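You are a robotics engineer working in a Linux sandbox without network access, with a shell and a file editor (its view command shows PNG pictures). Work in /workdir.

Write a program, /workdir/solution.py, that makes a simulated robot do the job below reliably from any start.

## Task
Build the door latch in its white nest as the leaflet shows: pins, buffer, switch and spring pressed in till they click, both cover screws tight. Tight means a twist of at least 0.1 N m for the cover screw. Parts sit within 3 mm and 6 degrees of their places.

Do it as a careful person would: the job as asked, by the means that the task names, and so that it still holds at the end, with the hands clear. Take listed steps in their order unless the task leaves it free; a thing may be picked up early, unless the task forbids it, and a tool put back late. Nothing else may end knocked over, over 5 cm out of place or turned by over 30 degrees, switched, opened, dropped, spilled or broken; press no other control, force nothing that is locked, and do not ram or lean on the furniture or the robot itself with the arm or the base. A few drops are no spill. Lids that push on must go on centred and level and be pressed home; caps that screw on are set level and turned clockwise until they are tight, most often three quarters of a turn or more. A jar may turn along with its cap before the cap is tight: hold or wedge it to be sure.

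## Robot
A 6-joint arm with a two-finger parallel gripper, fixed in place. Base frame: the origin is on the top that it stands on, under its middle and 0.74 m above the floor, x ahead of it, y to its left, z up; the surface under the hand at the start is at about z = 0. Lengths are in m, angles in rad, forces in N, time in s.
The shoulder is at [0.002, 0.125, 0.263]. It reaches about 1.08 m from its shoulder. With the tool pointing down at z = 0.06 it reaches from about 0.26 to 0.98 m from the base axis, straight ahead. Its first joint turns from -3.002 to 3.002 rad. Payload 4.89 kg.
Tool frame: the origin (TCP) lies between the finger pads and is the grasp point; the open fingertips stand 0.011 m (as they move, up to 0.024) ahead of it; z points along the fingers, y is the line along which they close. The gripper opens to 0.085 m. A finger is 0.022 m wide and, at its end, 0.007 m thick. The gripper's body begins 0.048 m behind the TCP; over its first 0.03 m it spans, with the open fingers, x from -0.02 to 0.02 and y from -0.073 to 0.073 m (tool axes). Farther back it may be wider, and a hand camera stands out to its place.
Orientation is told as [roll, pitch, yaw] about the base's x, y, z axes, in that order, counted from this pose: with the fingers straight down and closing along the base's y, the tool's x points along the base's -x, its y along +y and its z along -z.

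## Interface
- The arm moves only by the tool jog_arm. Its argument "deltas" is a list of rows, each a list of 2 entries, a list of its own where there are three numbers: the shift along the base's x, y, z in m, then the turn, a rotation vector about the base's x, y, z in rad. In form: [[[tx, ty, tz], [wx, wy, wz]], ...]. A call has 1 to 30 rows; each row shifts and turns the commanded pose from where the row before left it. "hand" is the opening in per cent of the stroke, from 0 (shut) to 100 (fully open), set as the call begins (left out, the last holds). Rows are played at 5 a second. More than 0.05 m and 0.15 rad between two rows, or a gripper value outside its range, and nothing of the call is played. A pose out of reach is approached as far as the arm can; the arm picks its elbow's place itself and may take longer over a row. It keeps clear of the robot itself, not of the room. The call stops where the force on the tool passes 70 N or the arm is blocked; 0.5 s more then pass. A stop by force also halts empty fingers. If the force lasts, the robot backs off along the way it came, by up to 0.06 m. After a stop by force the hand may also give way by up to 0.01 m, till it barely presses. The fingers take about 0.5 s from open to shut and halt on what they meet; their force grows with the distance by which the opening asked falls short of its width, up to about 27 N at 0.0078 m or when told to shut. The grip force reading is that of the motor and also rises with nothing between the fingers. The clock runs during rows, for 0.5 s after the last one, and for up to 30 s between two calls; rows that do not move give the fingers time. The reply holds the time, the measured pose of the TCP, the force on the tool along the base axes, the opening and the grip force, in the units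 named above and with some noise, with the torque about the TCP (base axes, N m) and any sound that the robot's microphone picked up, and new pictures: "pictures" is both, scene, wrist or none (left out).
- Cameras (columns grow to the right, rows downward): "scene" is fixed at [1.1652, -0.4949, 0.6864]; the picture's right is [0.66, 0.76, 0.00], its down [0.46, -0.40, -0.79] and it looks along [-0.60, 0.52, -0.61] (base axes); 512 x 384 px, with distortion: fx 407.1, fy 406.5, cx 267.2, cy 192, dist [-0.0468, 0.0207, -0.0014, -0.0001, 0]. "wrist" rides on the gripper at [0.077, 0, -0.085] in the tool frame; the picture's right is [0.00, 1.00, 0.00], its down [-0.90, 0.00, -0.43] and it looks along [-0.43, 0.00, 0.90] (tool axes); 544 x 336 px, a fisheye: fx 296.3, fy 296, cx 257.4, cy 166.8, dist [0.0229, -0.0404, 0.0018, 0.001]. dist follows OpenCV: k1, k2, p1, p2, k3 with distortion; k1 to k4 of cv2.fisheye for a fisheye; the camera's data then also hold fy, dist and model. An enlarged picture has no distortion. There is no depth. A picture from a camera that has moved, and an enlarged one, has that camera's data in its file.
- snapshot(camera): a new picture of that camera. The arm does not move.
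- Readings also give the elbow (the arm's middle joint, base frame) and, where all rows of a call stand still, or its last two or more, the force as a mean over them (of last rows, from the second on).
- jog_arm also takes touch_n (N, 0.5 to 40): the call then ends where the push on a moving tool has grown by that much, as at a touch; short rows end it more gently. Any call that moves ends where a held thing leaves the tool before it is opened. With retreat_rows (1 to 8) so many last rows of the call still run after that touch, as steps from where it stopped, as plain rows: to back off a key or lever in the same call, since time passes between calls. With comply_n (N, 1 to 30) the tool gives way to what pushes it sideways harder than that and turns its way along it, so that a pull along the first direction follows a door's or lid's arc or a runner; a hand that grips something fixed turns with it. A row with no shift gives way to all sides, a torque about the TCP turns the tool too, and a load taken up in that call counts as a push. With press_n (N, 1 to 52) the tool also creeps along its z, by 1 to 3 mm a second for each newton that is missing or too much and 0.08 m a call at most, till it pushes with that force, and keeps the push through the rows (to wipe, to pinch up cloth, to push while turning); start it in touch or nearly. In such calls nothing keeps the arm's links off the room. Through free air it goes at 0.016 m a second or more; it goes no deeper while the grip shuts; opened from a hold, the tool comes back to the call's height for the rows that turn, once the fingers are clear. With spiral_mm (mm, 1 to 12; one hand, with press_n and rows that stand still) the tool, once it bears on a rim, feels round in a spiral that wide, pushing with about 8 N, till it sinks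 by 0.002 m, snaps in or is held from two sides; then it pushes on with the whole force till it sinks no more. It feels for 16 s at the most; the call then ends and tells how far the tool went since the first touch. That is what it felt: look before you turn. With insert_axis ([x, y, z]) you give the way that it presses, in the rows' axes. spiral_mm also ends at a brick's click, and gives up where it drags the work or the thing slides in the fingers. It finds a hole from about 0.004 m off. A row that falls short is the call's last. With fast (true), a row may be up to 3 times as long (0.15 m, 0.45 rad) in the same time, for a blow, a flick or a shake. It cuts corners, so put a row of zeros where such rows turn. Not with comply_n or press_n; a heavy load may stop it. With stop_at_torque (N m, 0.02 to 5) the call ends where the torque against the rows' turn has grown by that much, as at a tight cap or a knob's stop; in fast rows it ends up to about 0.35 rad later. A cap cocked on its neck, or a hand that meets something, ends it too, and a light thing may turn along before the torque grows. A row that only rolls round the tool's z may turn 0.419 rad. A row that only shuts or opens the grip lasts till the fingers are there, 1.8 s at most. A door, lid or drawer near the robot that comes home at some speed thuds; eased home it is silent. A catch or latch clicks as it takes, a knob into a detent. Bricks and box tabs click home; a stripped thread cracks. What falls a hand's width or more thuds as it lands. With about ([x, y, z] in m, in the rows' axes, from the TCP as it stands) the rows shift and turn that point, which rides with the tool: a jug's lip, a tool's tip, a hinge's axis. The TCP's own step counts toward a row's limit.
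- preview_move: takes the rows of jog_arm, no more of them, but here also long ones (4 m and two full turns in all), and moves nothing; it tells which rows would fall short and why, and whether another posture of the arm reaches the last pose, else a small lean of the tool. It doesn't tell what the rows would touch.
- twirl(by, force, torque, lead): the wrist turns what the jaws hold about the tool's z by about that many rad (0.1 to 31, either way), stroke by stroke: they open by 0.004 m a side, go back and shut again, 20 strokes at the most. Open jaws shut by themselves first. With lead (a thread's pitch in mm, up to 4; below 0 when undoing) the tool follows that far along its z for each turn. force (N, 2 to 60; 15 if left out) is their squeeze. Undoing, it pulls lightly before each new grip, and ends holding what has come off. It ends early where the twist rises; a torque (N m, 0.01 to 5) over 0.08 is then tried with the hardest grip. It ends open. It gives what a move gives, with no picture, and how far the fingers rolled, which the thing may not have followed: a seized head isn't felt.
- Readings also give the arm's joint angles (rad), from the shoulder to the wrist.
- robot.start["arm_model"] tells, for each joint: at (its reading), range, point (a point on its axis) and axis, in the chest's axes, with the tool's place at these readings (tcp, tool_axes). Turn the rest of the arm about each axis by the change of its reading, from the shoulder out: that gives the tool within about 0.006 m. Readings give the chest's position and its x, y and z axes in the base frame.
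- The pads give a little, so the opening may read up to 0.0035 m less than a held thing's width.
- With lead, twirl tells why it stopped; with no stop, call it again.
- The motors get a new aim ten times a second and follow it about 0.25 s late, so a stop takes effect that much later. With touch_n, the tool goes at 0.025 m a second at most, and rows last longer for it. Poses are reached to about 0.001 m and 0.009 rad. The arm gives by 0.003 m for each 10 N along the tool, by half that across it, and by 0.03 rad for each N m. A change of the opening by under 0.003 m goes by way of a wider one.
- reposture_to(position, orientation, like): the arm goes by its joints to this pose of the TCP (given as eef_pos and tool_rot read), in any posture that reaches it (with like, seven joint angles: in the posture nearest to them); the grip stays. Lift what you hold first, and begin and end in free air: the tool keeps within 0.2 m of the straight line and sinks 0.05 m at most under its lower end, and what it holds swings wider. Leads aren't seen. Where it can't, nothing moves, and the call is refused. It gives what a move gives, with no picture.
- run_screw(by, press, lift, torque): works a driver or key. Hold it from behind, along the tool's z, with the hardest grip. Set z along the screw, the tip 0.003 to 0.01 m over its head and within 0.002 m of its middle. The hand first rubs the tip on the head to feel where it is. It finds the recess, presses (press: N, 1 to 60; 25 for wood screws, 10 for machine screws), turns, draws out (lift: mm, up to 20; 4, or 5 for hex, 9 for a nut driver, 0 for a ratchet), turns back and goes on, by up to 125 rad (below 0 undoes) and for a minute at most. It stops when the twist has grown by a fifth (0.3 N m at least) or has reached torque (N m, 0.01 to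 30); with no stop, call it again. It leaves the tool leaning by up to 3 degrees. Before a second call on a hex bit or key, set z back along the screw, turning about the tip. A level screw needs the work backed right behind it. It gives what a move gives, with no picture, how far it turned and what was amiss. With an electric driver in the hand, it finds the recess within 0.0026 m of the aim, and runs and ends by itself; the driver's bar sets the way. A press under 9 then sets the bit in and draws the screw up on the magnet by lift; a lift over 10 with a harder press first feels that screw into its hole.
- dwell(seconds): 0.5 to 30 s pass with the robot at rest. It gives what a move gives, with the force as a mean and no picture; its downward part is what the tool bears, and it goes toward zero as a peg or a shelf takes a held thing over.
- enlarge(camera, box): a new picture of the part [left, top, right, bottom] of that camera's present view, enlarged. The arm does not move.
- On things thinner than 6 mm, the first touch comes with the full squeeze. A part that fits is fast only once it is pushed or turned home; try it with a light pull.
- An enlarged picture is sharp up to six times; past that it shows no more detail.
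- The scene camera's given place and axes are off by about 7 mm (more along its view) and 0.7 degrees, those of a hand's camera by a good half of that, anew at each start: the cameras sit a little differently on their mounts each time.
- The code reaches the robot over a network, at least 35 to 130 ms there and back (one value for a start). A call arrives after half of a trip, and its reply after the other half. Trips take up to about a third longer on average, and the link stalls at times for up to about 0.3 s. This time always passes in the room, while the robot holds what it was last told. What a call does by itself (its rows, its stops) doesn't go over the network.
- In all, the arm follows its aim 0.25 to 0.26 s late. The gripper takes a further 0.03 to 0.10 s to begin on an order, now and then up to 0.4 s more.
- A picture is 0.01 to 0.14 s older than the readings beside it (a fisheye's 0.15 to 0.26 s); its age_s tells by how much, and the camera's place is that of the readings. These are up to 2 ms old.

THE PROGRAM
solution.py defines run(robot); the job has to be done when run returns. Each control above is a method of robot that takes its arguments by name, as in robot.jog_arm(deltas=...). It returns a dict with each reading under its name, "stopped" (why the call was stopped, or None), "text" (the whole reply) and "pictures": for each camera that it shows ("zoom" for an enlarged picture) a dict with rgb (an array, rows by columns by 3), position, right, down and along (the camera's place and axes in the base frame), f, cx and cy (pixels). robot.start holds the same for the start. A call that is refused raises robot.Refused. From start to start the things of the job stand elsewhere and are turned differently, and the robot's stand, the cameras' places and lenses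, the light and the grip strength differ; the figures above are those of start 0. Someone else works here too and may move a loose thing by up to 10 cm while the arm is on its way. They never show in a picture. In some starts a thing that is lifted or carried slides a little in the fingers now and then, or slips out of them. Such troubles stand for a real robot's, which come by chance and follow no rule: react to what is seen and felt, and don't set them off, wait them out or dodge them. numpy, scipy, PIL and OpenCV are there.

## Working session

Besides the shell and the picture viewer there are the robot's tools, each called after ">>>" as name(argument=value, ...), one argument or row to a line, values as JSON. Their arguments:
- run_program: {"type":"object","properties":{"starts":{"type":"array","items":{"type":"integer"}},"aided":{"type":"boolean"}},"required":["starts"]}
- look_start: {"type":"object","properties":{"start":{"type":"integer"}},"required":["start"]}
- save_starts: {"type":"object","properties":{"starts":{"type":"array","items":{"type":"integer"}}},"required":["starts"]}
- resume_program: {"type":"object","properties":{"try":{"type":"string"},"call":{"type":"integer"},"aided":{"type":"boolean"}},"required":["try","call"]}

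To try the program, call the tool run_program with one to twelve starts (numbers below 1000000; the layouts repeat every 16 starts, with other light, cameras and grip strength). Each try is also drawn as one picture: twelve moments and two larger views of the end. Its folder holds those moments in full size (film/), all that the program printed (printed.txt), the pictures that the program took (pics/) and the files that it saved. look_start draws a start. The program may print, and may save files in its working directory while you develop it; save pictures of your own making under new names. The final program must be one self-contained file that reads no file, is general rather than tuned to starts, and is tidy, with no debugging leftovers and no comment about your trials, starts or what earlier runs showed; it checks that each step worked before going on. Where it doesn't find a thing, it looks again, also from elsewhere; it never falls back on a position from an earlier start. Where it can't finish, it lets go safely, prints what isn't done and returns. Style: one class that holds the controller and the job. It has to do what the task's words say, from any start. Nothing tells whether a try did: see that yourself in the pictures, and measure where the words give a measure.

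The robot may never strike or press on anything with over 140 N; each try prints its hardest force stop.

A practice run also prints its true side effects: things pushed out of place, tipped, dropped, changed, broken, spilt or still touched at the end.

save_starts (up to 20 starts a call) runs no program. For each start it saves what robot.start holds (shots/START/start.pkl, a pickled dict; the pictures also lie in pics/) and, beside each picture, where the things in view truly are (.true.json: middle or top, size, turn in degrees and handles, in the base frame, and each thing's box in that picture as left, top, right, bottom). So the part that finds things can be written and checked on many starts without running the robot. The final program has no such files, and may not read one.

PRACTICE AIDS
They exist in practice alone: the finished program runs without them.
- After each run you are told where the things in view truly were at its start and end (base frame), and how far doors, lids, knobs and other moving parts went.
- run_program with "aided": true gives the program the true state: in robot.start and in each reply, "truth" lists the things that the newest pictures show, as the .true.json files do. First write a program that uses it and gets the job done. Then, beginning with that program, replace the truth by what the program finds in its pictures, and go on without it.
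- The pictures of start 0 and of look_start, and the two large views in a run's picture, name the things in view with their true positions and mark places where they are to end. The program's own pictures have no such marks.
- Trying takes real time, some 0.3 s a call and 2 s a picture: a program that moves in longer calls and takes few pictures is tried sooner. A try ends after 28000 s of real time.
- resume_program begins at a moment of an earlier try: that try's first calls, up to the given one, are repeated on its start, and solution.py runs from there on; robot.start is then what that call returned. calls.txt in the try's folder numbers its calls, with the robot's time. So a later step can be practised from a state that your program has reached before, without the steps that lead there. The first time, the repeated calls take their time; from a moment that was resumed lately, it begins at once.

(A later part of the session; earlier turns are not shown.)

```bash
cd /workdir; cat src/geom.py src/parts.py
```

```text
import itertools
from types import SimpleNamespace as Bag

import cv2
import numpy as np
from scipy.ndimage import binary_erosion
from scipy.spatial import ConvexHull
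from scipy.spatial.transform import Rotation

# ---------------------------------------------------------------------------
# Poses.  Lengths are in mm throughout; a pose is a 4 x 4 matrix.
# ---------------------------------------------------------------------------

UP = np.array([0.0, 0.0, 1.0])


def pose(shift=(0, 0, 0), turn=(0, 0, 0)):
    """The pose with this shift and this rotation vector."""
    m = np.eye(4)
    m[:3, :3] = cv2.Rodrigues(np.array(turn, float))[0]
    m[:3, 3] = shift
    return m


def flat(x, y, z=0.0, yaw=0.0):
    return pose((x, y, z), (0, 0, yaw))


def inv(m):
    out = np.eye(4)
    out[:3, :3] = m[:3, :3].T
    out[:3, 3] = -m[:3, :3].T @ m[:3, 3]
    return out


def apply(m, points):
    return np.asarray(points, float) @ m[:3, :3].T + m[:3, 3]


def rotvec(m):
    return Rotation.from_matrix(m[:3, :3]).as_rotvec()


def unit(v):
    v = np.asarray(v, float)
    return v / np.maximum(np.linalg.norm(v, axis=-1, keepdims=True), 1e-9)


def wrap(angle):
    return (angle + np.pi) % (2 * np.pi) - np.pi


def heading(v):
    return np.arctan2(v[1], v[0])


def angle_between(a, b):
    return np.arccos(np.clip(unit(a) @ unit(b), -1, 1))


def shifted(m, shift):
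    """The pose m, moved along the base's axes."""
    return pose(shift) @ m


def turned(m, turn, about):
    """The pose m, turned by a rotation vector (base axes) about a point."""
    return pose(about) @ pose(turn=turn) @ pose(-np.asarray(about, float)) @ m


# ---------------------------------------------------------------------------
# Shapes: solids made of prisms and turned pieces, with the edges they show.
# ---------------------------------------------------------------------------

FACETS = 32


def ring(x, y, radius, first=0.0, last=360.0, count=FACETS):
    angles = np.radians(np.linspace(first, last, count, endpoint=last - first != 360))
    return [(x + radius * np.cos(a), y + radius * np.sin(a)) for a in angles]


def prism(outline, low, high, holes=(), seen=True):
    """An upright prism with round holes (x, y, radius); unseen ones only hide others."""
    points = np.array(outline, float)
    if cv2.contourArea(points.astype(np.float32), True) < 0:
        points = points[::-1]
    return Bag(outline=points, low=low, high=high, holes=holes, profile=None, seen=seen)


def block(x0, x1, y0, y1, low, high, holes=(), seen=True):
    return prism([(x0, y0), (x1, y0), (x1, y1), (x0, y1)], low, high, holes, seen)


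def lathe(x, y, profile, bore=0.0):
    """A turned piece; its profile is a list of (radius, z) from the bottom up."""
    profile = np.array(profile, float)
    return Bag(outline=np.array(ring(x, y, profile[:, 0].max())), low=profile[0, 1], high=profile[-1, 1],
               holes=[(x, y, bore)] if bore else [], profile=profile, centre=(x, y), seen=True)


def piece_edges(piece):
    """The edges of one piece as (from, to, normal of one face, normal of the other)."""
    edges = []

    def band(lower, upper, below, above):
        """The faces between two loops; below and above are the next faces' normals."""
        sides = unit(np.cross(np.roll(lower, -1, 0) - lower, upper - lower))
        for i, side in enumerate(sides):
            j = (i + 1) % len(lower)
            edges.append((lower[i], upper[i], sides[i - 1], side))
            edges.append((lower[i], lower[j], np.broadcast_to(below, sides.shape)[i], side))
            if above is not None:
                edges.append((upper[i], upper[j], above, side))
        return sides

    def loop(outline, z):
        return np.column_stack([outline, np.full(len(outline), z)])

    if piece.profile is None:
        band(loop(piece.outline, piece.low), loop(piece.outline, piece.high), -UP, UP)
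    else:
        loops = [loop(ring(*piece.centre, radius), z) for radius, z in piece.profile]
        below = -UP
        for k in range(len(loops) - 1):
            below = band(loops[k], loops[k + 1], below, UP if k == len(loops) - 2 else None)
    for x, y, radius in piece.holes:
        outline = ring(x, y, radius)[::-1]
        band(loop(outline, piece.low), loop(outline, piece.high), -UP, UP)
    return edges


def height_maps(pieces, cell):
    """The lowest and highest z of the solid over each cell of a grid."""
    corners = np.vstack([p.outline for p in pieces])
    origin = corners.min(0) - 2
    nx, ny = np.ceil((corners.max(0) + 2 + cell - origin) / cell).astype(int)
    xs, ys = np.meshgrid(origin[0] + cell * np.arange(nx), origin[1] + cell * np.arange(ny))
    low, high = np.full((ny, nx), 1e3, np.float32), np.full((ny, nx), -1e3, np.float32)
    for piece in pieces:
        layers = []
        if piece.profile is None:
            mask = np.zeros((ny, nx), np.uint8)
            cv2.fillPoly(mask, [np.round((piece.outline - origin) / cell * 16).astype(np.int32)], 1, shift=4)
            layers.append((cv2.erode(mask, np.ones((3, 3), np.uint8)) > 0, piece.low, piece.high))
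        else:
            radii = np.hypot(xs - piece.centre[0], ys - piece.centre[1])
            for a, b in zip(piece.profile, piece.profile[1:]):
                layers += [(radii < r - cell, z, z) for r, z in np.linspace(a, b, 6)]
        for mask, bottom, top in layers:
            for x, y, radius in piece.holes:
                mask = mask & (np.hypot(xs - x, ys - y) > radius + cell)
            low[mask] = np.minimum(low[mask], bottom)
            high[mask] = np.maximum(high[mask], top)
    return origin, low, high


def solid(*pieces, spacing=1.0):
    """Joins pieces and samples their edges about every `spacing` mm."""
    cell = max(0.25, spacing / 6)
    origin, low, high = height_maps(pieces, cell)
    shape = Bag(origin=origin, cell=cell, spacing=spacing, low=low, high=high, pieces=pieces)
    rows, corners = [], []
    for piece in pieces:
        owed = 0.5
        for a, b, n1, n2 in piece_edges(piece):
            corners.append(a)
            share = np.linalg.norm(b - a) / spacing
            count = int(owed + share)
            owed += share - count
            if piece.seen:
                rows += [np.r_[a + (b - a) * (k + 0.5) / count, unit(b - a), n1, n2] for k in range(count)]
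    rows = np.array(rows)
    shape.points, shape.tangents, shape.n1, shape.n2 = (rows[:, k:k + 3] for k in (0, 3, 6, 9))
    shape.sharp = np.sum(shape.n1 * shape.n2, 1) < 0.85
    corners = np.array(corners)
    shape.hull = corners[ConvexHull(corners).vertices]
    shape.middle = (corners.min(0) + corners.max(0)) / 2
    shape.radius = np.linalg.norm(shape.hull - shape.middle, axis=1).max()
    step = max(1.0, 1.6 * spacing)
    lattice = np.stack(np.meshgrid(*[np.arange(a - step / 2, b + step, step)
                                     for a, b in zip(corners.min(0), corners.max(0))], indexing="ij"), -1)
    filled = inside(shape, lattice)
    shape.centre = lattice[filled].mean(0)
    cloud = np.vstack([shape.points, lattice[filled & ~binary_erosion(filled)]])
    shape.cloud = cloud[np.unique(np.floor(cloud / step), axis=0, return_index=True)[1]]
    shape.round = all(p.profile is not None and p.centre == (0, 0) for p in pieces)
    if shape.round:
        shape.centre[:2] = 0
    return shape


def cells_of(shape, points):
    cells = np.round((points[..., :2] - shape.origin) / shape.cell).astype(int)
    return np.clip(cells[..., 1], 0, shape.low.shape[0] - 1), np.clip(cells[..., 0], 0, shape.low.shape[1] - 1)


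def top_of(shape, points):
    return shape.high[cells_of(shape, points)]


def inside(shape, points):
    cells = cells_of(shape, points)
    return (points[..., 2] > shape.low[cells] + 0.1) & (points[..., 2] < shape.high[cells] - 0.1)


RAY_STEPS = np.r_[0.4:3:0.4, 3:16:0.8, 16:70:1.5]


def hidden(shape, points, eye):
    """Which points the shape hides from the eye (all in the shape's frame)."""
    rays = unit(eye - points)
    return inside(shape, points[:, None] + rays[:, None] * RAY_STEPS[:, None]).any(1)


def visible_edges(shape, where, eye, others=()):
    """The edge samples that an eye sees of a shape: points, tangents (shape's frame), on the outline."""
    local_eye = apply(inv(where), eye)
    rays = local_eye - shape.points
    front1, front2 = np.sum(shape.n1 * rays, 1) > 0, np.sum(shape.n2 * rays, 1) > 0
    outline = front1 != front2
    chosen = np.flatnonzero(outline | (front1 & front2 & shape.sharp))
    chosen = chosen[~hidden(shape, shape.points[chosen], local_eye)]
    for other, other_where in others:
        back = inv(other_where)
        chosen = chosen[~hidden(other, apply(back @ where, shape.points[chosen]), apply(back, eye))]
    return shape.points[chosen], shape.tangents[chosen], outline[chosen]


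def resting_poses(shape):
    """The poses in which a shape can lie on the plane z = 0, the most upright first."""
    planes = ConvexHull(shape.hull).equations
    feet = shape.centre - (planes[:, :3] @ shape.centre + planes[:, 3])[:, None] * planes[:, :3]
    downs = []
    for down in sorted(planes[(feet @ planes[:, :3].T + planes[:, 3]).max(1) < 0.01, :3], key=lambda n: n[2]):
        down = np.array([-np.hypot(*down[:2]), 0, down[2]]) if shape.round else down
        if all(angle_between(down, other) > 0.12 for other in downs):
            downs.append(down)
    poses = [pose(turn=unit(np.cross(down, -UP) + (0, -1e-6, 0)) * angle_between(down, -UP)) for down in downs]
    return [shifted(p, (0, 0, -apply(p, shape.hull)[:, 2].min())) for p in poses]


def box_gap(points, low, high):
    """The distance from a box to the nearest of the points."""
    outside = np.maximum(np.maximum(low - points[:, :3], points[:, :3] - high), 0)
    return np.min(np.sqrt(np.einsum("ij,ij->i", outside, outside)) - points[:, 3], initial=99.0)


def line_gap(points, a, b):
    """The distance from the line between a and b to the nearest of the points."""
    rays = points[:, :3] - a
    rays -= np.clip(rays @ (b - a) / max((b - a) @ (b - a), 1e-9), 0, 1)[:, None] * (b - a)
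    return np.min(np.linalg.norm(rays, axis=1) - points[:, 3], initial=999.0)
from vision import *

# ---------------------------------------------------------------------------
# The kit.  Each part's frame is parallel to the latch's when the part is in place.
# ---------------------------------------------------------------------------

NEST_TOP = 20
PLATE = 3.9
DOWELS = ((-52, -28), (52, -30))
PIVOTS = ((-26, -8), (28, 10))
POSTS = ((-52, 28), (52, 28))
TRAY_TOP, BUSH_TOP = 14, 26
TRAY_HOLES = ((-64, 23, 4.4), (-64, -23, 4.4), (-20, 23, 3.6), (-20, -23, 3.6), (36, -23, 3.6))
BUSHES = ((24, 23), (62, 23))
LEAFLET_UP = pose(turn=np.full(3, 2 * np.pi / 3 / np.sqrt(3)))
BUFFER_HOLE, SWITCH_HOLE, SPRING_HOLE = (0, 17), (-28, 23), (50, -14)


def kit_shapes():
    stub = [(1.9, 0), (2.7, 0.8), (2.7, 3.75)]
    plate = [(-65, -36), (-59, -42), (-14, -42), (-7, -31), (-7, -4), (0, 0), (7, -4), (7, -36), (12, -42),
             (59, -42), (65, -36), (65, 36), (59, 42), (-59, 42), (-65, 36)]
    holes = ([(*p, 4.15) for p in DOWELS] + [(*p, 3.95) for p in PIVOTS]
             + [(*p, 3.1) for p in (BUFFER_HOLE, SWITCH_HOLE, SPRING_HOLE)])
    cover = [(-61, 33), (-58, 36), (58, 36), (61, 33), (61, 19), (40, -1), (20, -1), (12, 3), (-8, 3),
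             (-17, -18), (-36, -18), (-61, 19)]
    claw = [(2, 15.8), (33, 15.8), (37.8, 11.8), (37.8, 5.2), (20, 5.2), (16.7, -1), (20, -7.2), (40.3, -7.2),
            (40.3, -14.8), (38.2, -16.8), (2, -16.8)] + ring(0, 0, 14.8, 250, 110, 11)
    pawl = [(-11.7, -4), (-11.6, -36.9), (-19.4, -36.9), (-19.4, -41), (-16.5, -44.6), (-3, -44.6), (0, -42),
            (0, -15.7)] + ring(0, 0, 10.8, -36, 160, 14)
    lever = [(-3.4, 9.3), (1.6, 9.6), (49.1, -15.4), (53.9, -20.3), (51.9, -28.2), (44, -31), (3.9, -12.9),
             (-1.1, -28.9), (-8.1, -30.8), (-12, -27.8), (-9.9, 0), (-8.1, 5.7)]
    pad = [(-11, -38), (11, -38)] + ring(7, -4, 4, 0, 90, 5) + ring(-7, -4, 4, 90, 180, 5)
    backing = [(0, -6), (12, -6), (14, -10), (14, -38), (18, -43), (31, -46), (62, -92), (0, -92)]
    links = [(0, -39), (13, -39), (14, -92), (0, -92)]

    def tabs(x):
        return [piece for side in (-1, 1) for piece in (
            block(*sorted((side * x, side * (x + 22))), -11.7, 11.7, 0, 3.5),
            lathe(side * (x + 12), 0, [(4.7, 3.5), (4.7, 6.5)]))]

    return {
        "nest": solid(block(-78, 78, -55, 55, 0, 17.8), block(-75, 75, -52, 52, 0, NEST_TOP, seen=False), *tabs(78),
                      *[lathe(*p, [(3.95, NEST_TOP), (3.95, 26.7), (2, 29.6)]) for p in DOWELS], spacing=1.5),
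        "tray": solid(block(-84, 84, -44, 44, 0, TRAY_TOP, TRAY_HOLES), *tabs(84),
                      *[lathe(*p, [(4.5, TRAY_TOP), (4.5, BUSH_TOP)], 3.2) for p in BUSHES], spacing=1.5),
        "driver": solid(block(-52.5, 52.5, -35, 35, 0, 70), block(-21, 21, -21, 21, 100, 226),
                        block(-16, 16, -32, 32, 70, 114, seen=False), spacing=4),
        "jaws": solid(prism(pad, -6.5, 6.5)),
        "finger": solid(block(0, 6.8, -38, 0, -11, 11), prism(backing, -8, 8), prism(links, -18, 18), spacing=3),
        "stand": solid(block(-150, 150, -300, 130, 0, 100), lathe(60, 0, [(76, 100), (60, 330)]), spacing=6),
        "leaflet": solid(prism([(-96.5, 0), (96.5, 0), (38.5, 265)], -210, 210), spacing=5),
        "frame": solid(prism(plate, 0, PLATE, holes), block(-34, 34, 38.6, 42, PLATE, 20.1),
                       *[lathe(*p, [(6.5, PLATE), (6.5, 23)], 3.25) for p in POSTS],
                       *[lathe(*p, [(4, PLATE), (4, 5), (2.8, 5.8)]) for p in ((-13, -20), (22, -25))], spacing=1.3),
        "pin": solid(lathe(0, 0, [(2.8, 0), (3.8, 1), (3.8, 3.7), (7, 3.7), (7, 5.7), (5, 5.7), (5, 20.6),
                                  (3.55, 22.4), (3.55, 26.3), (2, 29.2)]), spacing=0.6),
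        "buffer": solid(lathe(0, 0, stub + [(7.5, 3.75), (7.5, 15.75), (6, 17.75)]), spacing=0.6),
        "switch": solid(lathe(0, 0, stub), block(-10.75, 10.75, -4.75, 4.75, 3.8, 16.4),
                        block(-1.8, 3.8, -11.7, -4.75, 7.9, 13.4),
                        *[block(x - 1.4, x + 1.4, 4.75, 8.9, 8.7, 9.5) for x in (-7, 0, 7)], spacing=0.7),
        "spring": solid(lathe(0, 0, stub), block(-4.8, 4.8, -5.8, 5.8, 4.1, 15.8),
                        block(-21.4, -19.3, -5.8, 5.8, 4, 16), block(-19.3, -4.8, -4, 4, 6.3, 14.3, seen=False),
                        spacing=0.7),
        "claw": solid(prism(claw, 0, 9.85, [(0, 0, 5.35)]), lathe(0, 0, [(9, 9.85), (9, 16.1)], 5.35)),
        "pawl": solid(prism(pawl, 0, 9.85, [(0, 0, 5.45)]), lathe(-5.9, -24, [(2.5, 9.85), (2.5, 14.7), (1.2, 15.9)])),
        "lever": solid(prism(lever, 0, 5.75, [(0, 0, 5.35), (-6, -24, 3.1)]),
                       lathe(46, -23.2, [(6, 5.75), (6, 18.7), (5.3, 19.6)])),
        "cover": solid(prism(cover, 0, 2.8, [(*p, 3.6) for p in POSTS] + [(*p, 4) for p in PIVOTS]),
                       block(-19.8, 11.8, 14.3, 19.8, 2.8, 16.6), spacing=1.3),
        "screw": solid(lathe(0, 0, [(2.2, 0), (2.9, 0.8), (2.9, 12), (5.5, 12), (5.5, 14.5), (4.2, 16)]), spacing=0.5),
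    }


def grip(point, angles, width, cost=0.0):
    """A way to hold a part: a point just under the top of the gripped faces and the headings of the closing line."""
    return Bag(point=point, angles=np.radians(angles), width=width, cost=cost)


ALONG_X, ALONG_Y, ALL_ROUND = (0, 180), (90, 270), range(0, 360, 15)
GRIPS = {
    "frame": [grip((0, 40.3, 17), ALONG_Y, 3.4)] + [grip((*p, 20), ALL_ROUND, 13, 12) for p in POSTS],
    "pin": [grip((0, 0, 18), (90,), 10)],
    "buffer": [grip((0, 0, 13.5), (90,), 15)],
    "switch": [grip((1, -3.5, 11.3), ALONG_Y, 16.5), grip((0, 0, 12.5), ALONG_X, 21.5, 2)],
    "spring": [grip((0, 0, 14), ALONG_Y, 11.6), grip((-8.3, 0, 13.5), ALONG_X, 26.2, 6)],
    "claw": [grip((0, 0, 14.5), ALL_ROUND, 18), grip((12, -0.5, 7.5), ALONG_Y, 32.6, 2)],
    "pawl": [grip((0, 0, 7.5), (-20, -12, 160, 168), 21.6), grip((-5.8, -26, 7.5), ALONG_X, 11.6, 1),
             grip((-5.9, -24, 13.5), ALL_ROUND, 5, 6)],
    "lever": [grip((24, -12.1, 4), (64, 244), 17.4), grip((46, -23.2, 16), ALL_ROUND, 12, 6)],
    "cover": [grip((-4, 17.05, 14), ALONG_Y, 5.5), grip((-4, 17.05, 14), ALONG_X, 31.6, 6)],
    "screw": [grip((0, 0, 14.5), (90,), 11)],
}
HUES = {"pawl": (0.22, 0.75), "lever": (-0.5, -0.46), "switch": (0.85, 0.03), "spring": (-0.48, 0.27),
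        "tray": (0.12, 0.19), "block": (0.28, 0.34), "driver": (1.07, 0.09)}
FACES = {"frame": PLATE, "cover": 2.8, "claw": 9.85, "pawl": 9.85, "lever": 5.75}
SHANKS = {"pin": (3.8, 3.7), "buffer": (2.7, 3.75), "screw": (2.9, 12)}
SMALL = ("switch", "spring", "buffer", "pin", "screw")


def step(kind, place, entry, top, straddle=0.0, clicks=False, yaw=0.0, lean=None):
    """A step of the leaflet: a part, its place on the frame and how far above that it first meets its guide.

    `top` is where the fingertips, `straddle` apart, can press on it.  With a lean it is set in aslant."""
    seat = flat(*place, np.radians(yaw))
    return Bag(kind=kind, seat=seat, entry=entry, top=top, straddle=straddle, clicks=clicks,
               slant=np.eye(4) if lean is None else pose((0, 0, 1), np.radians(lean)))


STEPS = [
    step("frame", (0, 0, 0), 9.6, (0, 12, PLATE)),
    *[step("pin", (*pivot, 0.2), 3.7, (0, 0, 29.2), clicks=True) for pivot in PIVOTS],
    step("buffer", (*BUFFER_HOLE, 0.2), 3.7, (0, 0, 17.75), clicks=True),
    step("switch", (*SWITCH_HOLE, 0.2), 3.2, (0, 0, 16.4), clicks=True, lean=(13, 0, 0)),
    step("spring", (*SPRING_HOLE, 0.2), 3.7, (0, 0, 15.8), clicks=True),
    step("claw", (*PIVOTS[0], 6), 23.4, (0, 0, 16.1), 13),
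    step("pawl", (*PIVOTS[1], 6), 23.4, (0, 0, 9.85), 13, yaw=-1),
    step("lever", (*PIVOTS[1], 16), 13.4, (0, 0, 5.75), 13),
    step("cover", (0, 0, 23), 6.4, (-4, 17, 16.6)),
    *[step("screw", (*post, 14), 12, (0, 0, 16)) for post in POSTS],
]

# ---------------------------------------------------------------------------
# The hand.
# ---------------------------------------------------------------------------

FINGERS_DOWN = np.diag([-1.0, 1.0, -1.0, 1.0])
STROKE = 85.0
POLE = (-70, -200)


def tip_reach(opening):
    """How far the fingertips stand ahead of the tool's origin."""
    return np.sqrt(57.5 ** 2 - (opening / 2 - 5.5) ** 2) - 33.3


def hand_boxes(inner, outer):
    """Boxes (low, high, margin) round the hand's half at y > 0 while it opens from inner to outer."""
    tip = tip_reach(inner)
    return [(np.array(low, float), np.array(high, float), margin) for low, high, margin in (
        ((-11, inner / 2, -30), (11, outer / 2 + 7, tip), 0),
        ((-7.5, inner / 2, -30), (7.5, outer / 2 + 14, tip - 4.5), 0),
        ((-14, inner / 2, -48), (14, outer / 2 + 40, tip - 34), 1),
        ((-20, 0, -80), (20, 73, -48), 2),
        ((-42, 0, -200), (42, 62, -78), 2),
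        ((20, 0, -115), (100, 26, -68), 2))]


def holds(kind):
    """All the tool's poses, in a part's frame, that hold it; the best first."""
    found = []
    for grip, pitch, depth, side in itertools.product(
            GRIPS[kind], np.radians((0, 10, -10, 15, -15, 20, -20, 30, -30, 45, -45, 60, -60, 70, -70)),
            (9, 7, 5, 4, 3, 2, 1.2, 0.5), (0, 4, -4, 8, -8)):
        cost = grip.cost + 8 * abs(pitch) + 4 * np.exp(-depth / 2.5) + (side / 6) ** 2
        tail = pose(turn=(0, pitch, 0)) @ FINGERS_DOWN @ pose((side, 0, depth - tip_reach(grip.width)))
        found += [Bag(cost=cost, tool=flat(*grip.point, angle - np.pi / 2) @ tail, width=grip.width)
                  for angle in grip.angles]
    return sorted(found, key=lambda hold: hold.cost)
```

```bash
cd /workdir; cat src/vision.py
```

```text
from geom import *

# ---------------------------------------------------------------------------
# Pictures: projection, colours and the fit of a shape to a picture's edges.
# ---------------------------------------------------------------------------


def make_view(picture):
    """A picture with its camera; `img` is the square root of its light, which evens out contrast."""
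    u, _, vt = np.linalg.svd(np.array([picture["right"], picture["down"], picture["along"]], float).T)
    cam = pose(np.array(picture["position"], float) * 1000)
    cam[:3, :3] = u @ vt
    rgb = np.ascontiguousarray(picture["rgb"], np.uint8)
    img = cv2.GaussianBlur(np.sqrt(rgb.astype(np.float32) + 8) * 16, (0, 0), 0.9)
    return Bag(rgb=rgb, img=img, cam=cam, f=np.array([picture["f"], picture.get("fy", picture["f"])]),
               c=np.array([picture["cx"], picture["cy"]]), model=picture.get("model"),
               dist=picture.get("dist"), tool=None, screens=[], free=np.ones(rgb.shape[:2], np.float32))


def project(view, points):
    local = apply(inv(view.cam), points)
    xy = local[..., :2] / np.maximum(local[..., 2:], 1.0)
    r = np.linalg.norm(xy, axis=-1, keepdims=True) + 1e-9
    if view.model == "fisheye":
        t = np.arctan(r)
        xy = xy / r * t * (1 + sum(k * t ** (2 * i + 2) for i, k in enumerate(view.dist)))
    elif view.model == "radial":
        r = np.minimum(r, 1.2)
        xy = xy * (1 + view.dist[0] * r ** 2 + view.dist[1] * r ** 4)
    return xy * view.f + view.c


def on_plane(view, pixels, z):
    """Where the rays through these pixels of an enlarged picture meet the height z."""
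    xy = (np.asarray(pixels, float) - view.c) / view.f
    rays = np.concatenate([xy, np.ones_like(xy[..., :1])], -1) @ view.cam[:3, :3].T
    return view.cam[:3, 3] + rays * (z - view.cam[2, 3]) / np.minimum(rays[..., 2:], -1e-3)


def pixels_per_mm(view, point):
    return view.f[0] / max(apply(inv(view.cam), point)[2], 1.0)


def in_picture(view, uv, margin=3):
    h, w = view.rgb.shape[:2]
    return (uv[..., 0] > margin) & (uv[..., 1] > margin) & (uv[..., 0] < w - 1 - margin) & (uv[..., 1] < h - 1 - margin)


def sample(image, uv):
    uv = uv.astype(np.float32)
    return cv2.remap(image, uv[..., 0], uv[..., 1], cv2.INTER_LINEAR, borderMode=cv2.BORDER_REPLICATE)


def plan_grid(origin, half_x, half_y, step):
    """Points in the x-y plane of the pose `origin`, as a picture's rows and columns."""
    xs, ys = np.meshgrid(np.arange(-half_x, half_x + 1e-6, step), np.arange(-half_y, half_y + 1e-6, step))
    return apply(origin, np.dstack([xs, ys, np.zeros_like(xs)]))


def table_colour(views):
    return np.median(np.vstack([view.rgb[::4, ::4].reshape(-1, 3) for view in views]), 0)


def tones(view, grey):
    """Each pixel against the table, in logarithms: brightness, red over green and green over blue."""
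    ratio = np.log((cv2.GaussianBlur(view.rgb.astype(np.float32), (0, 0), 0.8) + 4) / (grey + 4)).astype(np.float32)
    return np.dstack([ratio.mean(2), ratio[..., 0] - ratio[..., 1], ratio[..., 1] - ratio[..., 2]])


def likeness(tone, hue):
    """How near each pixel is to a hue, from 0 to 1; without a hue, to the warm white of nest and paper."""
    if hue is None:
        return np.interp(tone[..., 1] + tone[..., 2], (0, 0.06, 0.17, 0.25), (0, 1, 1, 0)) * np.interp(
            tone[..., 0], (-0.3, 0.25), (0, 1))
    return np.clip(1.5 - 2.2 * np.linalg.norm(tone[..., 1:] - hue, axis=2) / np.linalg.norm(hue), 0, 1)


def locate(maps, inner, outer, centre, span, step, yaws):
    """The pose on the table at which (view, measure) maps are high at the inner points and low at the outer."""
    marks = np.vstack([inner, outer])
    weights = np.r_[np.full(len(inner), 1 / len(inner)), np.full(len(outer), -1 / len(outer))]
    reach, pad = int(span / step), int(np.linalg.norm(marks[:, :2], axis=1).max() / step) + 1
    layers = {}
    for z in set(marks[:, 2]):
        grid = plan_grid(flat(centre[0], centre[1], z), (reach + pad) * step, (reach + pad) * step, step)
        total, count = 0, 0
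        for view, measure in maps:
            uv = project(view, grid)
            seen = in_picture(view, uv)
            total, count = total + sample(measure.astype(np.float32), uv) * seen, count + seen
        layers[z] = total / (count + 0.7)
    best, size = (-np.inf, None), 2 * reach + 1
    for yaw in yaws:
        cells = np.round(apply(flat(0, 0, 0, yaw), marks)[:, :2] / step).astype(int) + pad
        score = sum(w * layers[z][i:i + size, j:j + size] for (j, i), z, w in zip(cells, marks[:, 2], weights))
        i, j = np.unravel_index(score.argmax(), score.shape)
        if score[i, j] > best[0]:
            best = (score[i, j], flat(centre[0] + (j - reach) * step, centre[1] + (i - reach) * step, 0, yaw))
    return best


def patch(half_x, half_y, z):
    """Points all over a level rectangle."""
    return np.array([(x, y, z) for x in np.linspace(-half_x, half_x, 7) for y in np.linspace(-half_y, half_y, 5)])


def rim(half_x, half_y, z):
    """Points round a level rectangle."""
    points = patch(half_x, half_y, z)
    return points[(np.abs(points[:, :2]) > (0.99 * half_x, 0.99 * half_y)).any(1)]


def find_edges(view, uv, normals, reach):
    """The offset along each normal of the likeliest edge within reach (pixels), and its strength."""
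    steps = np.arange(-int(reach) - 2, int(reach) + 3)
    line = uv[:, None] + normals[:, None] * steps[:, None]
    aside = normals[:, None, ::-1] * (2, -2)
    profile = (sample(view.img, line) + sample(view.img, line + aside) + sample(view.img, line - aside)) / 3
    slope = np.linalg.norm(profile[:, 2:] - profile[:, :-2], axis=2) / 2
    peaks = (slope[:, 1:-1] >= slope[:, :-2]) & (slope[:, 1:-1] > slope[:, 2:])
    merit = peaks * np.sqrt(slope[:, 1:-1]) * np.exp(-0.5 * (steps[2:-2] / (0.6 * reach)) ** 2)
    rows, best = np.arange(len(uv)), merit.argmax(1) + 1
    a, b, c = slope[rows, best - 1], slope[rows, best], slope[rows, best + 1]
    offset = steps[best + 1] + np.clip(0.5 * (a - c) / np.minimum(a - 2 * b + c, -1e-6), -0.5, 0.5)
    along = np.linalg.norm(sample(view.img, (uv + normals * offset[:, None])[:, None] + aside / 2)
                           - sample(view.img, (uv + normals * offset[:, None])[:, None] - aside / 2), axis=2)[:, 0] / 2
    return offset, np.maximum(b - along, 0) * (merit.max(1) > 0)


def edge_terms(view, shape, where, reach, others=()):
    """For each visible edge sample: its place, its misfit in mm, the misfit's gradient and its weight."""
    points, tangents, outline = visible_edges(shape, where, view.cam[:3, 3], [*others, *view.screens])
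    points = apply(where, points)
    uv = project(view, points)
    run = project(view, points + 0.3 * tangents @ where[:3, :3].T) - uv
    scale = pixels_per_mm(view, apply(where, shape.middle))
    keep = in_picture(view, uv) & (np.linalg.norm(run, axis=1) > 0.05 * scale)
    if keep.sum() < 8:
        return None
    points, uv, normals, outline = points[keep], uv[keep], unit(run[keep])[:, ::-1] * (-1, 1), outline[keep]
    reach_px = max(2.5, reach * scale)
    offset, strength = find_edges(view, uv, normals, reach_px)
    gradient = np.stack([np.sum((project(view, points + step) - uv) * normals, 1) for step in np.eye(3) * 0.1], 1) * 10
    clear = np.clip((strength - 0.7) / 3, 0, 1)
    weight = clear * np.where(outline, 1, 0.5) / (1 + (offset / (0.4 * reach_px)) ** 2) ** 2
    noise = max(0.8, 0.15 * scale) / scale
    agrees = np.clip((strength - 0.5) / 1.5, 0, 1) * (np.abs(offset) < max(1.3, 0.4 * scale))
    return Bag(points=points, misfit=offset / scale, gradient=gradient / scale, agrees=agrees, outline=outline,
               weight=weight / noise ** 2 * min(1, 60 / len(weight)))


def motion_terms(terms, axes):
    """How the misfits change with a small shift and turn in the frame `axes`."""
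    rotation = axes[:3, :3]
    return np.hstack([terms.gradient @ rotation, np.cross(terms.points - axes[:3, 3], terms.gradient) @ rotation])


def nudge(where, axes, step):
    return axes @ pose(step[:3], step[3:]) @ inv(axes) @ where


def fit(shape, where, views, slack, reaches=(2, 1.5, 1, 0.7, 0.5, 0.5), axes=None, others=(), anchor=None):
    """Moves a shape onto the pictures' edges; gives its pose, the share of its edges that agree and their weight.

    `slack` tells how far it may shift along and turn about the `axes` (the base's if none) from `anchor`."""
    anchor = where if anchor is None else anchor
    frame = np.eye(4) if axes is None else axes.copy()
    stiffness = 1 / np.square(slack)
    found = []
    for reach in reaches:
        frame[:3, 3] = apply(where, shape.middle)
        away = np.r_[frame[:3, 3] - apply(anchor, shape.middle), rotvec(where @ inv(anchor))]
        normal, rhs = np.diag(stiffness), -stiffness * (away.reshape(2, 3) @ frame[:3, :3]).ravel()
        found = [t for t in (edge_terms(view, shape, where, reach, others) for view in views) if t]
        for terms in found:
            jacobian = motion_terms(terms, frame)
            normal += jacobian.T @ (jacobian * terms.weight[:, None])
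            rhs += jacobian.T @ (terms.weight * terms.misfit)
        where = nudge(where, frame, np.linalg.solve(normal, rhs))
    if not found:
        return Bag(where=where, agreement=0.0, evidence=-99.0)
    lengths = np.concatenate([np.where(t.outline, 1, 0.4) for t in found]) * shape.spacing
    agreement = float(np.concatenate([t.agrees for t in found]) @ lengths / lengths.sum())
    return Bag(where=where, agreement=agreement, evidence=(agreement - 0.45) * lengths.sum() / len(found))


def fit_with_camera(shape, where, views, mount, given, slack):
    """Fits a shape and the hand camera's mount together; gives both and the share of edges that agree."""
    anchor = where
    stiffness = 1 / np.square(np.r_[slack, 6, 6, 6, 0.012, 0.012, 0.012])
    for reach in (15, 12, 10, 8, 6, 4, 3, 2, 1.5, 1.5, 1, 1):
        frame, off = pose(apply(where, shape.middle)), inv(given) @ mount
        away = np.r_[frame[:3, 3] - apply(anchor, shape.middle), rotvec(where @ inv(anchor)), off[:3, 3], rotvec(off)]
        normal, rhs, agrees = np.diag(stiffness), -stiffness * away, [0.0]
        for view in views:
            view.cam = view.tool @ mount
            terms = edge_terms(view, shape, where, reach)
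            if terms:
                jacobian = np.hstack([motion_terms(terms, frame), -motion_terms(terms, view.cam)])
                normal += jacobian.T @ (jacobian * terms.weight[:, None])
                rhs += jacobian.T @ (terms.weight * terms.misfit)
                agrees += list(terms.agrees)
        step = np.linalg.solve(normal, rhs)
        where, mount = nudge(where, frame, step[:6]), mount @ pose(step[6:9], step[9:])
    return Bag(where=where, mount=mount, agreement=float(np.mean(agrees)))


def edge_field(view, grid):
    """How clear an edge is at each point of a grid, times the cosine and sine of twice its direction."""
    uv = project(view, grid)
    scale = pixels_per_mm(view, grid.mean((0, 1))) * np.linalg.norm(grid[0, 1] - grid[0, 0])
    plan = sample(cv2.GaussianBlur(view.img, (0, 0), 0.4 * scale), uv)
    gx, gy = cv2.Sobel(plan, cv2.CV_32F, 1, 0) / 8, cv2.Sobel(plan, cv2.CV_32F, 0, 1) / 8
    xx, yy, xy = (gx * gx).sum(2), (gy * gy).sum(2), (gx * gy).sum(2)
    strength = np.sqrt(xx + yy)
    ridge = np.clip(2.5 * (strength / (cv2.GaussianBlur(strength, (0, 0), 2.5) + 0.5) - 0.8), 0, 1)
    clear = np.clip((strength - 0.8) / 4, 0, 1) * ridge * in_picture(view, uv) * sample(view.free, uv) / (xx + yy + 1e-6)
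    return cv2.GaussianBlur(np.dstack([clear * (xx - yy), clear * 2 * xy]).astype(np.float32), (0, 0), 0.8)


def match(shape, poses, views, centre, span, step, level=None):
    """Slides a shape in each of its poses over the table, up to `span` from the centre.

    Gives the best place of each pose with its score, best first.  With a level, only the edges at that
    height count, which look the same from everywhere."""
    poses = [shifted(p, (np.asarray(centre) - apply(p, shape.middle)) * (1, 1, 0)) for p in poses]
    height = apply(poses[0], shape.middle)[2] if level is None else level
    reach, size = int(span / step), int(shape.radius * (1.5 if level is None else 1.05) / step) + 2
    grid = plan_grid(flat(centre[0], centre[1], height), (reach + size) * step, (reach + size) * step, step)
    fields = [edge_field(view, grid) for view in views]
    found = []
    for where in poses:
        score = np.zeros((2 * reach + 1, 2 * reach + 1), np.float32)
        for view, field in zip(views, fields):
            eye = view.cam[:3, 3]
            if level is None:
                points, tangents, outline = visible_edges(shape, where, eye)
            else:
                chosen = shape.sharp & (np.abs(apply(where, shape.points)[:, 2] - level) < 0.5)
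                points, tangents, outline = shape.points[chosen], shape.tangents[chosen], chosen[chosen]
            ends = apply(where, np.array([points, points + 0.3 * tangents]))
            ends = (eye + (ends - eye) * (height - eye[2]) / (ends[..., 2:] - eye[2]))[..., :2]
            run = ends[1] - ends[0]
            weight = np.where(outline, 1, 0.5) * np.linalg.norm(run, axis=1)
            twice = 2 * np.arctan2(run[:, 1], run[:, 0])
            cells = np.clip(np.round((ends[0] - centre[:2]) / step).astype(int) + size, 0, 2 * size)
            template = np.zeros((2 * size + 1, 2 * size + 1, 2), np.float32)
            np.add.at(template, (cells[:, 1], cells[:, 0]),
                      -np.column_stack([np.cos(twice), np.sin(twice)]) * (weight / weight.sum())[:, None])
            score += cv2.matchTemplate(field, template, cv2.TM_CCORR) / len(views)
        i, j = np.unravel_index(score.argmax(), score.shape)
        found.append((float(score[i, j]), shifted(where, ((j - reach) * step, (i - reach) * step, 0))))
    return sorted(found, key=lambda item: -item[0])


def spun(rest, count):
    """A resting pose turned to `count` headings."""
    return [flat(0, 0, 0, yaw) @ rest for yaw in np.arange(count) * 2 * np.pi / count]


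def silhouette(view, shape, where, margin):
    """The pixels that a shape covers, and those within `margin` mm of it."""
    mask = np.zeros(view.rgb.shape[:2], np.uint8)
    for piece in shape.pieces:
        low, high = (apply(where, np.column_stack([piece.outline, np.full(len(piece.outline), z)]))
                     for z in (piece.low, piece.high))
        depth = apply(inv(view.cam), np.vstack([low, high]))[:, 2]
        if depth.max() > 30:
            low, high = (np.clip(project(view, p), -20000, 20000).round().astype(np.int32) for p in (low, high))
            for face in [low, high, *np.stack([low, np.roll(low, 1, 0), np.roll(high, 1, 0), high], 1)]:
                cv2.fillPoly(mask, [face], 1)
    scale = view.f[0] / np.linalg.norm(apply(where, shape.middle) - view.cam[:3, 3])
    return cv2.distanceTransform(1 - mask, cv2.DIST_L2, 3) <= margin * scale


def drawn_edges(view, shape, where, margin):
    """The pixels within `margin` mm of the edges that a shape shows."""
    mask = np.ones(view.rgb.shape[:2], np.uint8)
    uv = project(view, apply(where, visible_edges(shape, where, view.cam[:3, 3])[0]))
    columns, rows = uv[in_picture(view, uv, 0)].round().astype(int).T
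    mask[rows, columns] = 0
    return cv2.distanceTransform(mask, cv2.DIST_L2, 3) <= margin * pixels_per_mm(view, apply(where, shape.middle))


def busy_spots(view):
    """The places with much fine detail in the free part of a picture, as (strength, pixel); shadows have little."""
    scale = pixels_per_mm(view, on_plane(view, np.array(view.rgb.shape[1::-1]) / 2, 0))
    light = np.log(view.rgb.astype(np.float32).mean(2) + 20)
    fine, coarse = (cv2.GaussianBlur(light * view.free, (0, 0), mm * scale)
                    / (cv2.GaussianBlur(view.free, (0, 0), mm * scale) + 1e-6) for mm in (0.7, 1.8))
    detail = fine - coarse
    strength = np.sqrt(cv2.GaussianBlur(detail ** 2 * view.free, (0, 0), 3.5 * scale))
    peaks = strength == cv2.dilate(strength, np.ones((int(14 * scale) | 1,) * 2, np.uint8))
    return [(strength[i, j], np.array([j, i])) for i, j in np.argwhere(peaks & (strength > 0.025))]
```

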